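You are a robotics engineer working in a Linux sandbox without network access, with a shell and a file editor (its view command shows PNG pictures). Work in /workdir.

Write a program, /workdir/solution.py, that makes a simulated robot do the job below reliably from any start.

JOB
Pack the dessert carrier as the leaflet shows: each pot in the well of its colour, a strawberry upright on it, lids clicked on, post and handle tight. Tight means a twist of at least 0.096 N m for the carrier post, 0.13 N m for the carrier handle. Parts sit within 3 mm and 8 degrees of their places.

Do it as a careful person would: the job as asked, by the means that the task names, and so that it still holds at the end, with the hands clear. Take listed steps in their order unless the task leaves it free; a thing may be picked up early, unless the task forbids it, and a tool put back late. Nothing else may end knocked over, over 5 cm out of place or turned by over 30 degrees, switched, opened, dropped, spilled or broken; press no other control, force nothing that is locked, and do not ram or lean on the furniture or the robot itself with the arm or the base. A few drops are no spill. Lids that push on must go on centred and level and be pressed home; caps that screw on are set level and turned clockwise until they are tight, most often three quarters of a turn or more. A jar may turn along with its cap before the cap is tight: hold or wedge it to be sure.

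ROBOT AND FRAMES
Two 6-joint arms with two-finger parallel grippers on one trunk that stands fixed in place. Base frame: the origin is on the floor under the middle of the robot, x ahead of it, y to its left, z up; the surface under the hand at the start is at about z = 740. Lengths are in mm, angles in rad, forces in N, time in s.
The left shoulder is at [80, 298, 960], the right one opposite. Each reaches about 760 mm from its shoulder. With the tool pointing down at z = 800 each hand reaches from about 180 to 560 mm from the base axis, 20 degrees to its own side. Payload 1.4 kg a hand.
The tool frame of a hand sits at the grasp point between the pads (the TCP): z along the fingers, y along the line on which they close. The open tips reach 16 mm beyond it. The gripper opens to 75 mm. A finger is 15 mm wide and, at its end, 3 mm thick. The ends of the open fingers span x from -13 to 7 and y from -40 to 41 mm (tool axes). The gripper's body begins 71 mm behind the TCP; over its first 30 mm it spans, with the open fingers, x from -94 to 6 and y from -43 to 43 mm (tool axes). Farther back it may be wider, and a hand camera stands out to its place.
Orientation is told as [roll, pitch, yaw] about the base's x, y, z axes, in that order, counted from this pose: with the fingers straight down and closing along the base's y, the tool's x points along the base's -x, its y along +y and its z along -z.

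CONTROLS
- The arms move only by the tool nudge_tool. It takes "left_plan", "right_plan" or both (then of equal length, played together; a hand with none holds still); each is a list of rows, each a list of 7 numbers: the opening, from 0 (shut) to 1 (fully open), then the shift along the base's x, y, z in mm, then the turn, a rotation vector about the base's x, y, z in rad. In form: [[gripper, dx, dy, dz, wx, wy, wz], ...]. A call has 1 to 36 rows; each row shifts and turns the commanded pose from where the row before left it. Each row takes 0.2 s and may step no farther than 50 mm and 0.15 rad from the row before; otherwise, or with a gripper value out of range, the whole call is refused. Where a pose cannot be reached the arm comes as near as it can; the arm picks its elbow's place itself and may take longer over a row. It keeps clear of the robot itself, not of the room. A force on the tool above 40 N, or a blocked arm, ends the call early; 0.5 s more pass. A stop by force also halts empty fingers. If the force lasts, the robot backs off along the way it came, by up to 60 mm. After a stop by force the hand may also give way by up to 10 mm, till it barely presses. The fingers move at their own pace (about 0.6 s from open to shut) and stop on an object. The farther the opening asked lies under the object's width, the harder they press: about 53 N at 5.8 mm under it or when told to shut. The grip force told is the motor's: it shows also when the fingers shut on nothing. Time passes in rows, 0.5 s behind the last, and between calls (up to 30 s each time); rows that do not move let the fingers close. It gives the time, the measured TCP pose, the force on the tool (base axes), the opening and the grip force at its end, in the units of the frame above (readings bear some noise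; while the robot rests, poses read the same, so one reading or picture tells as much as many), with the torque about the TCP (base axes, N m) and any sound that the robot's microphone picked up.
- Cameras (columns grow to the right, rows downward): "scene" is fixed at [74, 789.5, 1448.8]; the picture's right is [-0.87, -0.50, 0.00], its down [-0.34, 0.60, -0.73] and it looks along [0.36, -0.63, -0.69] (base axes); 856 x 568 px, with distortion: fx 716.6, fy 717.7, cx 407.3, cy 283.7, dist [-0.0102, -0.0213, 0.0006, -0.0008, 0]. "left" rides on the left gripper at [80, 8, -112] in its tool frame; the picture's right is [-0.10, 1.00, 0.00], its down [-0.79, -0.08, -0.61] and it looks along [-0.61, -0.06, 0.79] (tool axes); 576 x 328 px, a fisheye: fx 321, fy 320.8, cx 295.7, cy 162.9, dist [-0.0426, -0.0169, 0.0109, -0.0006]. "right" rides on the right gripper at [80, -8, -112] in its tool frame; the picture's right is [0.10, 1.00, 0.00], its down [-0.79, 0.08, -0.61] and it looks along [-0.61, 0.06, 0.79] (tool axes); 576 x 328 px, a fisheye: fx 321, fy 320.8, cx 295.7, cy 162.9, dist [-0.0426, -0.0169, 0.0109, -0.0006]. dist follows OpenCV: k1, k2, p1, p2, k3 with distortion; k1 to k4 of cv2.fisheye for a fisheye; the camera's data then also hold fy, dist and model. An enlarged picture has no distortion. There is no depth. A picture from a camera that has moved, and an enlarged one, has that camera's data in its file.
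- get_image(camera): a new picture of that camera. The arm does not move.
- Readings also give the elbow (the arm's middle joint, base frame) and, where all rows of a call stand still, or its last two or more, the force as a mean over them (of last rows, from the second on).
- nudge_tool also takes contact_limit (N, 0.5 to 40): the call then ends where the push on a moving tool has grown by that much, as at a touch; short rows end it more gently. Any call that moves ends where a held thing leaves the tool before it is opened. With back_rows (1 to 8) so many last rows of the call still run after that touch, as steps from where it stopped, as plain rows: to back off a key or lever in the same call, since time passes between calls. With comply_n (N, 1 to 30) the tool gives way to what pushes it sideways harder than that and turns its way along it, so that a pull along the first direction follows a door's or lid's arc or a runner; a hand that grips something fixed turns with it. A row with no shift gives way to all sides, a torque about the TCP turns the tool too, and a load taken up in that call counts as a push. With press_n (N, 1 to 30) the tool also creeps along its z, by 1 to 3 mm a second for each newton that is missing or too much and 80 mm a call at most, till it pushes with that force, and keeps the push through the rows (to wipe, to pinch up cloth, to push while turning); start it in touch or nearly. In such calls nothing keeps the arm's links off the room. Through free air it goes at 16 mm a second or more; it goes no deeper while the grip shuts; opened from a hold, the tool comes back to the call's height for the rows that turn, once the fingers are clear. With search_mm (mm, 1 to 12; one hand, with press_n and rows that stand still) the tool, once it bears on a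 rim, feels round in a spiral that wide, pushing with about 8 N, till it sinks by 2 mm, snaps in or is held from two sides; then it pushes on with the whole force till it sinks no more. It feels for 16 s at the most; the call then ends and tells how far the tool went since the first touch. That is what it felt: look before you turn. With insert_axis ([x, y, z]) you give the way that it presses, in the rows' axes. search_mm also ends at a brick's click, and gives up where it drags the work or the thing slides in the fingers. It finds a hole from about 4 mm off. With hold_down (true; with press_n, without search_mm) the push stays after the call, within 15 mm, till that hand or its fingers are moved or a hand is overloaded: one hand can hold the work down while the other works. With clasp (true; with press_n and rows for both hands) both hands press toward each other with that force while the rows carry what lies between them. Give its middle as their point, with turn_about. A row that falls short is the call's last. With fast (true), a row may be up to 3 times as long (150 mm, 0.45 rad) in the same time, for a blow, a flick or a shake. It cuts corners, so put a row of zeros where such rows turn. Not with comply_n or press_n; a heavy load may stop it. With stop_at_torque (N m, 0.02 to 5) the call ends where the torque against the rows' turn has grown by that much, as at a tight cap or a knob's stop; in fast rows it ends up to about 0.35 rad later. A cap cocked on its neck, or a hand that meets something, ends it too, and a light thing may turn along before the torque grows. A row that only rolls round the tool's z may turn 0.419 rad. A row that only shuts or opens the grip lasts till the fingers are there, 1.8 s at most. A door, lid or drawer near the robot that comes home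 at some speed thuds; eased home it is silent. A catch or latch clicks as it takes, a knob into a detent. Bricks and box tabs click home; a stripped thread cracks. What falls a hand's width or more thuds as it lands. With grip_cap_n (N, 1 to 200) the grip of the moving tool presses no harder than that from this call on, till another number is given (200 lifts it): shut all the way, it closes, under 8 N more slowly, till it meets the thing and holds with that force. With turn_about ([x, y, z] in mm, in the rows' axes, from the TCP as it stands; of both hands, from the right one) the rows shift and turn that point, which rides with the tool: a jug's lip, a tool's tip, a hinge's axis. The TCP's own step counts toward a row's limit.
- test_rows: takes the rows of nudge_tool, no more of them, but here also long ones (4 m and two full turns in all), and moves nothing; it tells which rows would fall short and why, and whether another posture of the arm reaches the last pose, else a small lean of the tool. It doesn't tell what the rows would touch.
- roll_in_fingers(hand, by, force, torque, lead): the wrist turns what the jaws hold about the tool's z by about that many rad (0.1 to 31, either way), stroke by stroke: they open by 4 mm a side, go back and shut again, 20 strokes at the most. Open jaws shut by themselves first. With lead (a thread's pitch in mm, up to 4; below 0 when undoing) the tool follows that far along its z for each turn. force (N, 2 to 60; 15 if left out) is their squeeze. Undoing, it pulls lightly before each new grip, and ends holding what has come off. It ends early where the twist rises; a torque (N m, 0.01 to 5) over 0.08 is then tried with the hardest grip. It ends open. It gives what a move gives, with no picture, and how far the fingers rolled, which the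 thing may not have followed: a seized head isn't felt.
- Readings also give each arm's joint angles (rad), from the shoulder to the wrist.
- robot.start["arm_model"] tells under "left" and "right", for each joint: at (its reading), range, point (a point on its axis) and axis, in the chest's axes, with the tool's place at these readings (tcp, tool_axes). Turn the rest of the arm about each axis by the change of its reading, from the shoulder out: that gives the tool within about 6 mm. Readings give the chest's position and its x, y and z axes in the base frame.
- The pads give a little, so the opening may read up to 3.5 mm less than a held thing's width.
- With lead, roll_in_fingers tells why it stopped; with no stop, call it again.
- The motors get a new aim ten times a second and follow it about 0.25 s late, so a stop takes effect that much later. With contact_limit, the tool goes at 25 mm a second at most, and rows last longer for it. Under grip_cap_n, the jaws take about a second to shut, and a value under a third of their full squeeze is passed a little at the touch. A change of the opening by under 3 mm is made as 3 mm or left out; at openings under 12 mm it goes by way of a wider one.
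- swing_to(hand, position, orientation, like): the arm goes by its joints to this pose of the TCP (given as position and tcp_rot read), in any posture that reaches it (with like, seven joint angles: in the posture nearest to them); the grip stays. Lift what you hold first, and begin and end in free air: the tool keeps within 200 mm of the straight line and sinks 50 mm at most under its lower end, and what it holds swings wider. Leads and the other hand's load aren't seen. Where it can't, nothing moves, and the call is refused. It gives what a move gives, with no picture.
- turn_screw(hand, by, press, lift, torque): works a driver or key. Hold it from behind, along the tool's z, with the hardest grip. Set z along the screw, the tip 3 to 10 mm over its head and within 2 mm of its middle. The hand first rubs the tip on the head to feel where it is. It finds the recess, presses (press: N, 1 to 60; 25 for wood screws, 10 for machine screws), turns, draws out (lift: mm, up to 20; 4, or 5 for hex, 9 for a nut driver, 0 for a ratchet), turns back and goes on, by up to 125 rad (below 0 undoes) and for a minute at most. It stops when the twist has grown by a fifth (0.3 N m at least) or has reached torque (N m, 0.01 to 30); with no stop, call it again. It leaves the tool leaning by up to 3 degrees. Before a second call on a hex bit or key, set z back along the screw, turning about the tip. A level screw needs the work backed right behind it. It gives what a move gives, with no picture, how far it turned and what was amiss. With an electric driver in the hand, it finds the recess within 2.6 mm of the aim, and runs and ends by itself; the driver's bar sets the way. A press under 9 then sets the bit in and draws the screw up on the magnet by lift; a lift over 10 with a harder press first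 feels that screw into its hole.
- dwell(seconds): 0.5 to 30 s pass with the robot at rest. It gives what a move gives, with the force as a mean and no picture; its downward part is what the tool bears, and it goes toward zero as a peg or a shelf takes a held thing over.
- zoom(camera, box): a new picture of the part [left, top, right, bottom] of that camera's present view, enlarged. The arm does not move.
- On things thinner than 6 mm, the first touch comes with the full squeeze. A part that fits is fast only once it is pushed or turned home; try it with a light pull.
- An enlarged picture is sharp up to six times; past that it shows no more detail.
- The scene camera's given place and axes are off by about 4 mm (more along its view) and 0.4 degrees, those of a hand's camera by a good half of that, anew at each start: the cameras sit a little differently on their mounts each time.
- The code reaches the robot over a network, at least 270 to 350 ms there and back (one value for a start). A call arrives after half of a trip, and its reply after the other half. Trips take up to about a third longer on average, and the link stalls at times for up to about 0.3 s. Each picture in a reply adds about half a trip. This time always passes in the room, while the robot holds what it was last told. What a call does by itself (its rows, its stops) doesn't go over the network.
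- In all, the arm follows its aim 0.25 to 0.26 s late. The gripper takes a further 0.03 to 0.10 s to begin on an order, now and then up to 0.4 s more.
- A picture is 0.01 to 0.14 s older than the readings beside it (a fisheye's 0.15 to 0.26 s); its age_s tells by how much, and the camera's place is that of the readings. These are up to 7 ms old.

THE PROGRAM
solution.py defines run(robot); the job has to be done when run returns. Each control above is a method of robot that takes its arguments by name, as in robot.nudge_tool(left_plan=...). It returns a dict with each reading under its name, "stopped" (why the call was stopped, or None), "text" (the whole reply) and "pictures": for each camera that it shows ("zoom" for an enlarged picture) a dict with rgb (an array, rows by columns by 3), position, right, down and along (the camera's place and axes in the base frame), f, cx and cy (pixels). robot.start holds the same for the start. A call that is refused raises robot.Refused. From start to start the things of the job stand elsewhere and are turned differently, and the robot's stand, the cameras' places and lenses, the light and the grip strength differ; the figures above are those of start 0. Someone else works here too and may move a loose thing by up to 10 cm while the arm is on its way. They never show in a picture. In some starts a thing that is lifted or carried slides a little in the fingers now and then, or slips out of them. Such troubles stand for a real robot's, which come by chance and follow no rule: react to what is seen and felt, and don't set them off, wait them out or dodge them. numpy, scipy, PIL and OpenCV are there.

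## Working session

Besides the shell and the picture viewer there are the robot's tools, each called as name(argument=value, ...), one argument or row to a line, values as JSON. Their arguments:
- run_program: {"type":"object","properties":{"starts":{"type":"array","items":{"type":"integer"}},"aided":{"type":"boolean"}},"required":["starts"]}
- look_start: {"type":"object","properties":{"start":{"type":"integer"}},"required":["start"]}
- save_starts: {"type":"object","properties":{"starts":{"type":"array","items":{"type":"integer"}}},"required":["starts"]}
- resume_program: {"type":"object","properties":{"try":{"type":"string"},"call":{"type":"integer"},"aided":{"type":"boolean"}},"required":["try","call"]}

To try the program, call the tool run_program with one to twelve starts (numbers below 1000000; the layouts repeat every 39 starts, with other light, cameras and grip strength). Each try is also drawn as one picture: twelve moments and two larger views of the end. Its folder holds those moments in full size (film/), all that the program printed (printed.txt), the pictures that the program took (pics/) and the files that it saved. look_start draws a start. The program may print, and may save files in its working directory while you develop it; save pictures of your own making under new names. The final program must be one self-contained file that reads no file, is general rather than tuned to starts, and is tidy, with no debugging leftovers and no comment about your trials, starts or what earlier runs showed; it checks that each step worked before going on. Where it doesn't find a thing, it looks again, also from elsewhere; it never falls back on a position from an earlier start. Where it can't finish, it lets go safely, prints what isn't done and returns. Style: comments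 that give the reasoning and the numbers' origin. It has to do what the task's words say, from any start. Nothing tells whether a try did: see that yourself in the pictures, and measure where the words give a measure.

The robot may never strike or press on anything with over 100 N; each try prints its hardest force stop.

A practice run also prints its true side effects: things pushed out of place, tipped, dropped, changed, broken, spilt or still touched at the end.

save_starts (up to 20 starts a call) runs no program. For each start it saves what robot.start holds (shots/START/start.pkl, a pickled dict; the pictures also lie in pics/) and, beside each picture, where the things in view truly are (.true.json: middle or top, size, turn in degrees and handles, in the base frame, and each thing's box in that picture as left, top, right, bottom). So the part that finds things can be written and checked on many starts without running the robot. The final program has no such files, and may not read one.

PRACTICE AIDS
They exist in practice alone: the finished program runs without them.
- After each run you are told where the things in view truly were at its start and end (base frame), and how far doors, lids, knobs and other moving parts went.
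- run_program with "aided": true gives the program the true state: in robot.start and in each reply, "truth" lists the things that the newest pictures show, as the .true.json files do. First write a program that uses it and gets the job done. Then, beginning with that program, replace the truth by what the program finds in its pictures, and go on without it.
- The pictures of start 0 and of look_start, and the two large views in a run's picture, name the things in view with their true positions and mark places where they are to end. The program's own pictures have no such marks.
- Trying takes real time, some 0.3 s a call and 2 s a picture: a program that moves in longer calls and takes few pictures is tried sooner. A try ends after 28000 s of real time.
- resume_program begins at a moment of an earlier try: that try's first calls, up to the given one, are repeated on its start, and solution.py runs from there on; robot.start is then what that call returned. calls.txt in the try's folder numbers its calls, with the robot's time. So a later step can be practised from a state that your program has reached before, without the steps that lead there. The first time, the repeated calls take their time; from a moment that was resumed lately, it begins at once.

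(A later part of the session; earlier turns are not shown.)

View /workdir/v/a.png

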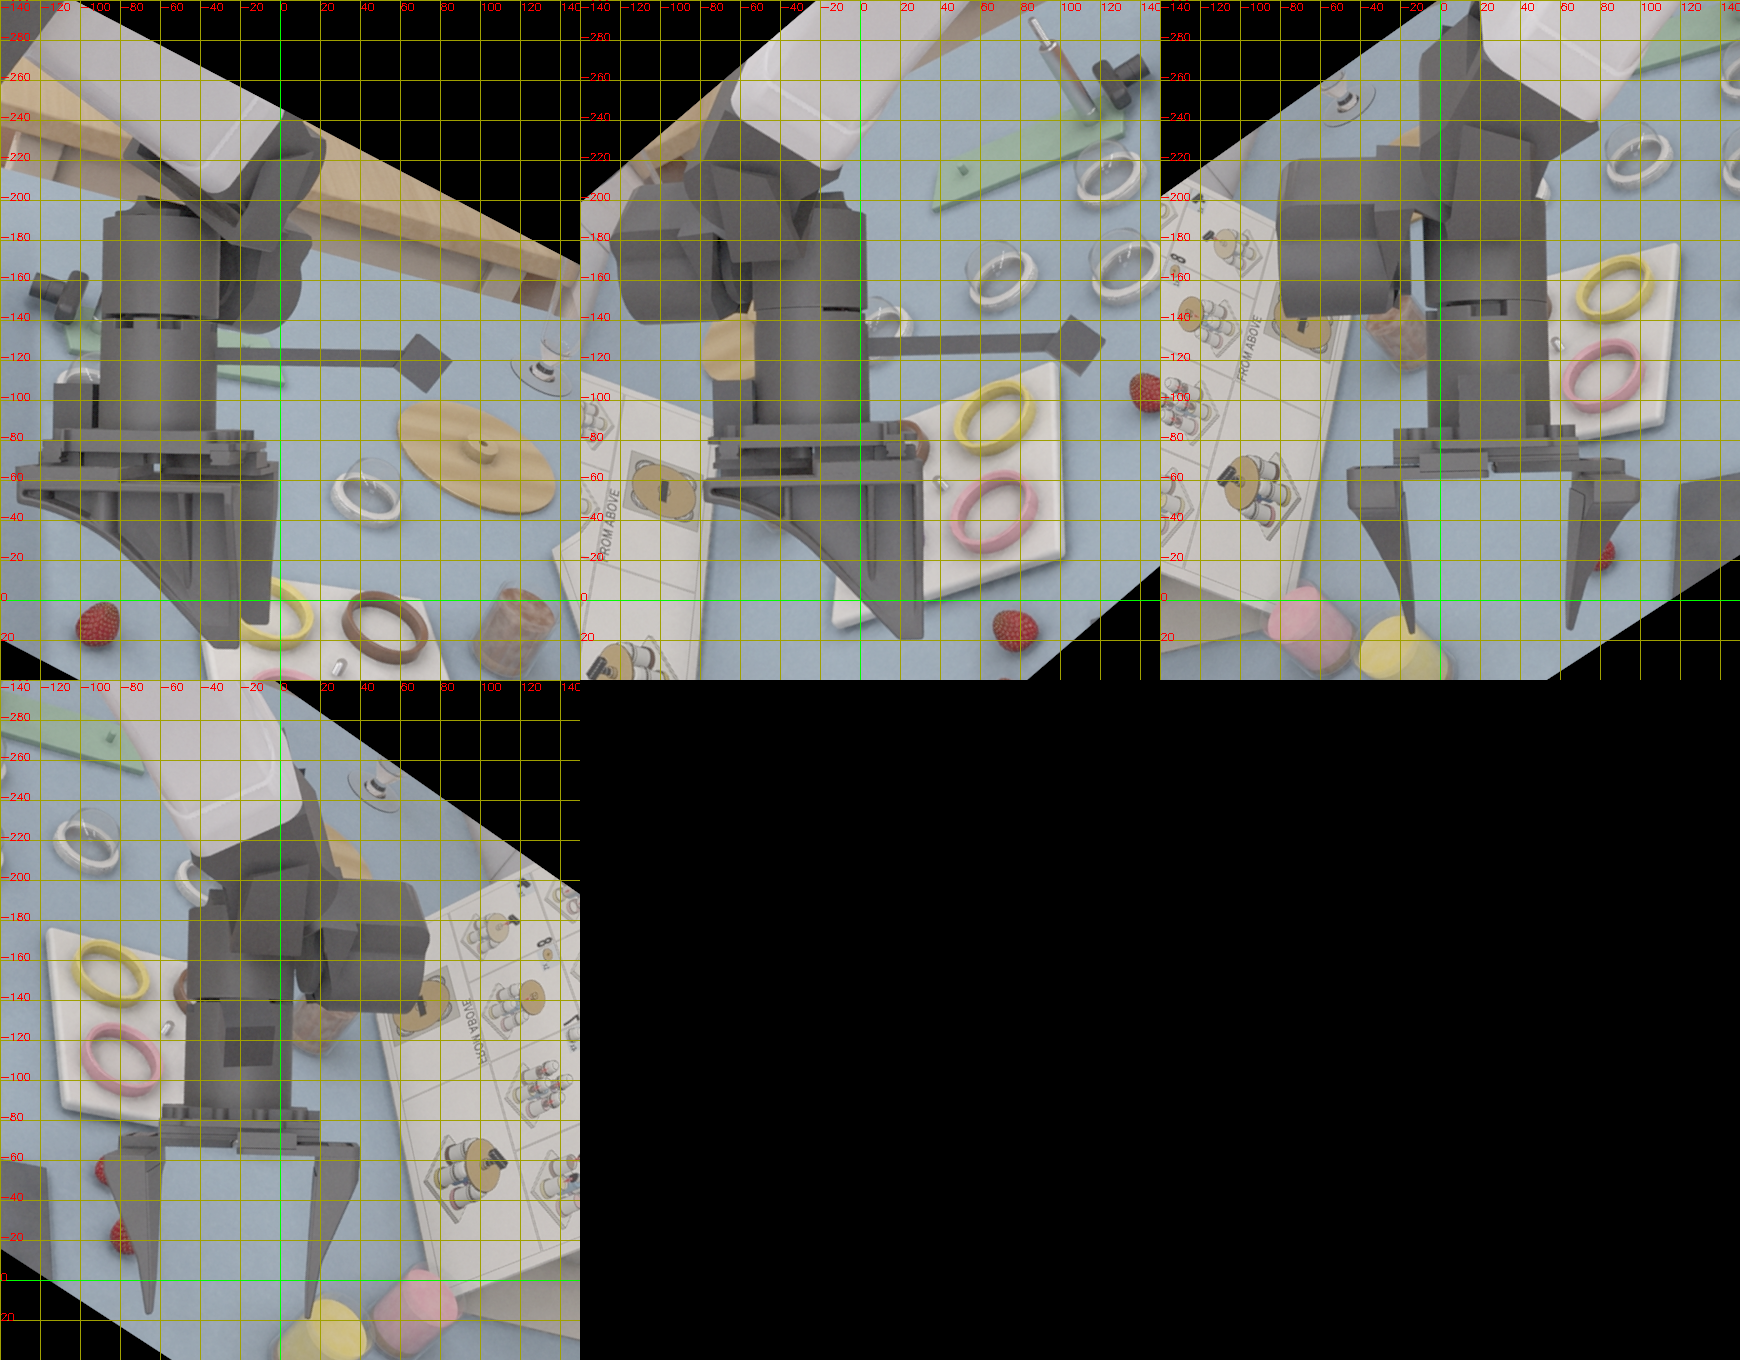

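```bash
cd /workdir && wc -l src/*.py && cat src/a_geom.py src/b_vision.py
```

```text
   80 src/a_geom.py
  277 src/b_vision.py
  375 src/c_arm.py
  175 src/d_things.py
  214 src/e_world.py
  397 src/f_hands.py
  204 src/g_job.py
 1722 total
import functools
import itertools
from typing import NamedTuple

import cv2
import numpy as np
from scipy.ndimage import gaussian_filter1d, map_coordinates
from scipy.optimize import least_squares
from scipy.spatial.transform import Rotation

TABLE = 740.0
UP = np.array([0.0, 0.0, 1.0])
DOWN_AXES = np.diag([-1.0, 1.0, -1.0])  # tool axes at roll = pitch = yaw = 0


# ------------------------------------------------------------------ geometry

def rot(vector):
    return cv2.Rodrigues(np.asarray(vector, float))[0]


def rotvec(matrix):
    return Rotation.from_matrix(matrix).as_rotvec()


def pose(position=(0, 0, 0), axes=None):
    out = np.eye(4)
    out[:3, 3] = position
    if axes is not None:
        out[:3, :3] = axes
    return out


def inv(frame):
    return pose(-frame[:3, :3].T @ frame[:3, 3], frame[:3, :3].T)


def apply(frame, points):
    return np.asarray(points, float) @ frame[:3, :3].T + frame[:3, 3]


def nudged(frame, step):
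    """The frame shifted by step[:3] and turned by step[3:] about its own origin, in outer axes."""
    return pose(frame[:3, 3] + step[:3], rot(step[3:]) @ frame[:3, :3])


def shifted(frame, shift):
    return pose(frame[:3, 3] + shift, frame[:3, :3])


def gap(frame, origin):
    """The step that takes origin to frame."""
    return np.r_[frame[:3, 3] - origin[:3, 3], rotvec(frame[:3, :3] @ origin[:3, :3].T)]


def upright(x, y, z=TABLE, yaw=0.0):
    return pose((x, y, z), rot(yaw * UP))


def yaw_of(frame):
    return np.arctan2(frame[1, 0], frame[0, 0])


def hand_axes(yaw, lean=0.0):
    """Tool axes: yaw about the vertical; lean > 0 points the fingers away from the camera."""
    return rot(yaw * UP) @ rot([0, -lean, 0]) @ DOWN_AXES


def wrap(angle, period=2 * np.pi):
    return (angle + period / 2) % period - period / 2


def norm(vector):
    return np.linalg.norm(vector, axis=-1)


def heading(angle):
    return np.array([np.cos(angle), np.sin(angle), 0.0])


# -------------------------------------------------------------------- colour

# Colours relative to the table top's, which cancels each camera's cast and exposure:
# (log R/G, log B/G, least and greatest log brightness, spread of the first two).
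PALETTE = {
    "table": [(0.0, 0.0, -0.55, 0.2, 0.035)],
    "white": [(0.19, -0.15, -0.15, 0.5, 0.04)],
    "black": [(0.18, -0.11, -2.2, -0.75, 0.06)],
    "grey": [(0.15, -0.07, -0.75, -0.35, 0.04)],
    "yellow": [(0.24, -0.72, -0.55, 0.25, 0.06), (0.22, -0.52, -0.35, 0.25, 0.055)],
    "pink": [(0.48, -0.04, -0.4, 0.3, 0.05), (0.60, 0.0, -0.5, 0.1, 0.05), (0.38, -0.04, -0.3, 0.25, 0.04)],
    "purple": [(0.28, 0.18, -0.55, 0.1, 0.06), (0.42, 0.38, -0.8, -0.1, 0.07)],
    "brown": [(0.36, -0.23, -0.75, -0.2, 0.06), (0.56, -0.36, -1.3, -0.45, 0.07)],
    "red": [(1.2, -0.12, -1.6, -0.6, 0.17)],
    "blue": [(-0.48, 0.29, -0.9, -0.1, 0.09)],
    "wood": [(0.34, -0.48, -0.4, 0.15, 0.04)],
    "green": [(-0.06, -0.29, -0.4, 0.15, 0.045)],
    "floor": [(0.68, -0.38, -0.45, 0.1, 0.06)],
}
FLAVOURS = ("yellow", "pink", "purple", "brown")
DARK = 8.0  # added before taking logarithms, so that the grain in dark pixels stays small


def log_colour(rgb, table):
    level = np.log(rgb + DARK) - np.log(table + DARK)
    return np.stack([level[..., 0] - level[..., 1], level[..., 2] - level[..., 1], level.mean(-1)])


class View:
    """A picture with its lens, its colour classes and the camera's pose (x right, y down, z along)."""

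    def __init__(self, picture, frame):
        self.picture, self.frame = picture, frame
        self.rgb = picture["rgb"]
        self.height, self.width = self.rgb.shape[:2]
        self.hidden = np.zeros((self.height, self.width), np.uint8)
        self.classes, self.table = {}, None

    def pixels(self, points):
        """Where points, given in the camera's frame, appear."""
        lens, (x, y, z) = self.picture, np.moveaxis(points, -1, 0)
        k = lens.get("dist")
        if lens.get("model") == "fisheye":
            radius = np.maximum(np.hypot(x, y), 1e-9)
            angle = np.minimum(np.arctan2(radius, z), 1.5)
            scale = angle * np.polyval([k[3], k[2], k[1], k[0], 1], angle ** 2) / radius
            u, v = x * scale, y * scale
        else:
            u, v = x / np.maximum(z, 1), y / np.maximum(z, 1)
            if k is not None:
                r2 = np.minimum(u * u + v * v, 1.5)
                scale = np.polyval([k[4], k[1], k[0], 1], r2)
                u, v = (u * scale + 2 * k[2] * u * v + k[3] * (r2 + 2 * u * u),
                        v * scale + 2 * k[3] * u * v + k[2] * (r2 + 2 * v * v))
        return np.stack([lens["cx"] + lens["f"] * u, lens["cy"] + lens.get("fy", lens["f"]) * v], -1)

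    def project(self, points):
        return self.pixels(apply(inv(self.frame), points))

    def visible(self, uv):
        u, v = np.moveaxis(np.rint(uv).astype(int), -1, 0)
        inside = (u >= 2) & (v >= 2) & (u < self.width - 2) & (v < self.height - 2)
        return inside & (self.hidden[v.clip(0, self.height - 1), u.clip(0, self.width - 1)] == 0)

    def colours(self, uv):
        return np.stack([map_coordinates(self.rgb[..., c], [uv[..., 1], uv[..., 0]], float, 1, "nearest")
                         for c in range(3)], -1)

    def classify(self, table=None):
        """Find the table's colour (near an earlier one, if given) and share each pixel among the classes."""
        smooth = cv2.GaussianBlur(self.rgb.astype(np.float32), (0, 0), 0.6)
        few = smooth[::3, ::3][self.hidden[::3, ::3] == 0]
        if table is None:  # the table is the commonest colour that is bluer than it is red
            blue = few[(few[:, 2] > 1.06 * few[:, 0]) & (few[:, 2] < 1.8 * few[:, 0]) & (few[:, 1] > few[:, 0])
                       & (few[:, 1] > 60)]
            table = np.median(blue if len(blue) > 50 else few, axis=0)
        for spread in (0.08, 0.05):
            u, v, level = log_colour(few, table)
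            same = few[(np.hypot(u, v) < spread) & (abs(level) < 0.5)]
            if len(same) > 400:
                same = same[same[:, 1] >= np.percentile(same[:, 1], 25)]  # without the shadows
                table = np.median(same, axis=0)
        self.table, colour = table, log_colour(smooth, table).astype(np.float32)
        scores = {}
        for name, kinds in PALETTE.items():
            best = np.full(self.hidden.shape, 1e3, np.float32)
            for u, v, low, high, spread in kinds:
                shades = [(u, v, low, high)]
                for level in np.arange(high, low, -0.1):  # bright shades are clipped in overexposed pictures
                    rgb = (table + DARK) * np.exp(np.array([u, 0, v]) - (u + v) / 3 + level) - DARK
                    if rgb.max() > 255 and (rgb.min() < 215 or name in ("table", "white")):
                        clipped = log_colour(np.minimum(rgb, 255), table)
                        shades.append((*clipped, clipped[2]))
                for a, b, low, high in np.float32(shades):
                    hue = ((colour[0] - a) ** 2 + (colour[1] - b) ** 2) / np.float32(spread ** 2)
                    best = np.minimum(best, hue + 100 * (colour[2] - colour[2].clip(low, high)) ** 2)
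            scores[name] = 1 / (1 + best / 4) ** 4
        total = sum(scores.values()) + 1e-4
        self.classes = {name: (255 * score / total).astype(np.uint8) for name, score in scores.items()}
        return self

    def share(self, names, uv):
        """How far the colour at some pixels is one of the named ones, from 0 to 1."""
        image, maps = sum(self.classes[name] for name in names), uv.reshape(-1, *uv.shape[-2:]).astype(np.float32)
        return cv2.remap(image, maps, None, cv2.INTER_LINEAR).reshape(uv.shape[:-1]) / np.float32(255)


# ------------------------------------------------------------------ outlines

RING = np.linspace(0, 2 * np.pi, 72, endpoint=False)


def lathe(profile, at=(0, 0, 0)):
    """Points on the circles (radius, height) of a turned shape."""
    return np.vstack([np.c_[r * np.cos(RING), r * np.sin(RING), np.full(len(RING), z)] for r, z in profile]) + at


def rounded_box(half, radius, at):
    arc = np.linspace(0, np.pi / 2, 4)
    corner = np.array([[np.cos(a) * np.cos(b), np.cos(a) * np.sin(b), np.sin(a)] for a in arc for b in arc])
    corner = corner * radius + np.array(half) - radius
    return np.vstack([corner * sign for sign in itertools.product((1, -1), repeat=3)]) + at


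def seen_from(eye, points, target):
    """Pinhole picture of points from eye, looking at target; its axes are right-handed like a camera's."""
    along = (target - eye) / norm(target - eye)
    right = np.cross([0.31, 0.9, 0.13], along)
    right /= norm(right)
    rays = points - eye
    flat = np.c_[rays @ right, rays @ np.cross(along, right)]
    return (1000 * flat / np.maximum(rays @ along, 1)[:, None]).astype(np.float32)


def within(polygon, points, margin=0.0):
    """Which points lie inside a convex polygon, or less than margin outside it."""
    hull = cv2.convexHull(polygon)[:, 0]
    edge = np.roll(hull, -1, axis=0) - hull
    normal = np.c_[edge[:, 1], -edge[:, 0]] / np.maximum(norm(edge), 1e-9)[:, None]
    return ((points @ normal.T - (hull * normal).sum(1)) < margin).all(1)


class Body:
    """A convex piece of a thing; its silhouette has the colours `inside` on one side, `outside` on the other.

    Where it is `faint`, a mere step in shade counts as an edge too, if less. With no colours
    given, it is a mirror that looks darker than what lies behind it.
    """

    def __init__(self, points, inside=None, outside=None, count=60, faint=False):
        self.points, self.inside, self.outside, self.count, self.faint = points, inside, outside, count, faint

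    def outline(self, eye):
        """Points on the silhouette and directions along it (clockwise in the picture)."""
        flat = seen_from(eye, self.points, self.points.mean(0))
        first = cv2.convexHull(flat, returnPoints=False)[:, 0]
        second = np.roll(first, -1)
        length = norm(flat[second] - flat[first])
        ends = np.cumsum(length)
        marks = (np.arange(self.count) + 0.5) * ends[-1] / self.count
        k = np.searchsorted(ends, marks)
        step = self.points[second[k]] - self.points[first[k]]
        return self.points[second[k]] - step * ((ends[k] - marks) / length[k])[:, None], step

    def covers(self, eye, points, margin=8.0):
        target = self.points.mean(0)
        return within(seen_from(eye, self.points, target), seen_from(eye, points, target), margin)


class Hole(Body):
    """What shows through a stack of circles; `inside` is the colour seen through them."""

    def outline(self, eye):
        circles = self.points.reshape(-1, len(RING), 3)
        flat = seen_from(eye, self.points, self.points.mean(0)).reshape(len(circles), -1, 2)
        points, steps = [], []
        for k, circle in enumerate(circles):
            keep = np.arange(len(RING)) % max(1, len(RING) // self.count) == 0
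            for other in set(range(len(circles))) - {k}:
                keep &= within(flat[other], flat[k])
            turn = np.sign(cv2.contourArea(flat[k], oriented=True))
            points.append(circle[keep])
            steps.append(turn * (np.roll(circle, -1, axis=0) - np.roll(circle, 1, axis=0))[keep])
        return np.vstack(points), np.vstack(steps)


def find_edges(view, uv, normal, body, reach):
    """Along each outward normal: the offset of the step between the body's colours, and how clear it is."""
    pace = 0.5 if reach < 10 else 1.0
    side = int(round(2.0 / pace))
    offsets = np.arange(-reach - 3, reach + 3 + pace / 2, pace)
    line = uv[:, None] + normal[:, None] * offsets[None, :, None]
    along = normal[:, None, ::-1] * [-1, 1]
    lines = np.stack([line - along, line, line + along])
    colours = view.colours(lines).mean(0)
    if body.inside or body.outside:
        inner = view.share(body.inside, lines).mean(0) if body.inside else None
        outer = view.share(body.outside, lines).mean(0) if body.outside else None
        inner, outer = 1 - outer if inner is None else inner, 1 - inner if outer is None else outer
        if body.faint:
            inner, outer = (inner, np.maximum(outer, 0.4)) if body.inside else (np.maximum(inner, 0.4), outer)
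        step = np.roll(inner, side, axis=1) * np.roll(outer, -side, axis=1)
    else:
        level = np.log(colours.mean(-1) + DARK)
        step = np.clip(5 * (np.roll(level, -side, axis=1) - np.roll(level, side, axis=1)), 0, 1)
    change = gaussian_filter1d(colours, 0.6 / pace, axis=1, order=1) / pace
    slope = norm(change) / view.table.mean()
    score = step * np.minimum(slope, 0.08) * np.exp(-0.5 * (offsets / reach) ** 2) * (abs(offsets) <= reach)
    row, k = np.arange(len(uv)), score.argmax(1).clip(3, len(offsets) - 4)
    clear = step[row, k] * (slope[row, k] > 0.02)
    # The edge lies where the colour changes fastest from the one side's to the other's.
    far = (k + 2 * side).clip(0, len(offsets) - 1), (k - 2 * side).clip(0, len(offsets) - 1)
    rate = (change * (colours[row, far[0]] - colours[row, far[1]])[:, None]).sum(-1)
    for _ in range(side + 1):
        k = (k + np.argmax([rate[row, k - 1], rate[row, k], rate[row, k + 1]], axis=0) - 1).clip(1, len(offsets) - 2)
    before, peak, after = rate[row, k - 1], rate[row, k], rate[row, k + 1]
    found = offsets[k] + pace * np.clip(0.5 * (before - after) / np.minimum(before - 2 * peak + after, -1e-6), -1, 1)
    return found, clear * view.visible(uv + normal * found[:, None])


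class Fit:
    """Moves a model until its outlines lie on the pictures' edges.

    place(x) lists (view, the thing's pose in the camera's frame, bodies, screens); screens are
    bodies in the thing's frame that hide what lies behind them. x stays near `start` within `spread`.
    """

    def __init__(self, place, start, spread, reaches=(10, 5, 3, 2), first=None):
        self.place, start, spread = place, np.array(start, float), np.array(spread, float)
        self.x = start.copy() if first is None else np.array(first, float)
        self.support, self.count, self.cover = 0.0, 0, np.diag(spread ** 2)
        for reach in reaches:
            self.measure(reach)
            if sum(len(seen[1]) for seen in self.seen) < 6:
                self.support, self.count = 0.0, 0
                return
            clear = np.concatenate([seen[4] for seen in self.seen])
            for scale in (reach / 2, reach / 4, max(0.5, reach / 6)):
                miss = self.misses(self.x)
                slopes = np.stack([(self.misses(self.x + 1e-3 * d) - miss) * 1e3 for d in np.diag(spread)], 1)
                # Neighbouring edge points err alike, so each counts as if it were good to 1.5 px only.
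                weight = clear / (1 + (miss / scale) ** 2) ** 2 / 1.5 ** 2
                normal = slopes.T * weight @ slopes + np.eye(len(spread))
                self.x -= spread * np.linalg.solve(normal, slopes.T @ (weight * miss) + (self.x - start) / spread)
        self.cover = np.linalg.inv(normal) * np.outer(spread, spread)
        self.count = int((abs(self.misses(self.x)) < 1.3).sum())
        self.support = self.count / max(self.expected, 1)

    def measure(self, reach):
        self.seen, self.expected = [], 0
        for index, (view, frame, bodies, screens) in enumerate(self.place(self.x)):
            eye = inv(frame)[:3, 3]
            for body in bodies:
                points, steps = body.outline(eye)
                if not len(points):
                    continue
                uv = view.pixels(apply(frame, points))
                along = view.pixels(apply(frame, points + 0.01 * steps / norm(steps)[:, None])) - uv
                normal = along[:, ::-1] * [1, -1] / np.maximum(norm(along), 1e-9)[:, None]
                keep = view.visible(uv)
                for screen in screens:
                    if screen is not body:
                        keep &= ~screen.covers(eye, points)
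                self.expected += keep.sum()
                if keep.any():
                    points, uv, normal = points[keep], uv[keep], normal[keep]
                    found, clear = find_edges(view, uv, normal, body, reach)
                    good = clear > 0.25
                    self.seen.append((index, points[good], (uv + normal * found[:, None])[good], normal[good],
                                      clear[good]))

    def misses(self, x):
        placed = self.place(x)
        return np.concatenate([((placed[i][0].pixels(apply(placed[i][1], points)) - uv) * normal).sum(1)
                               for i, points, uv, normal, _ in self.seen])
```

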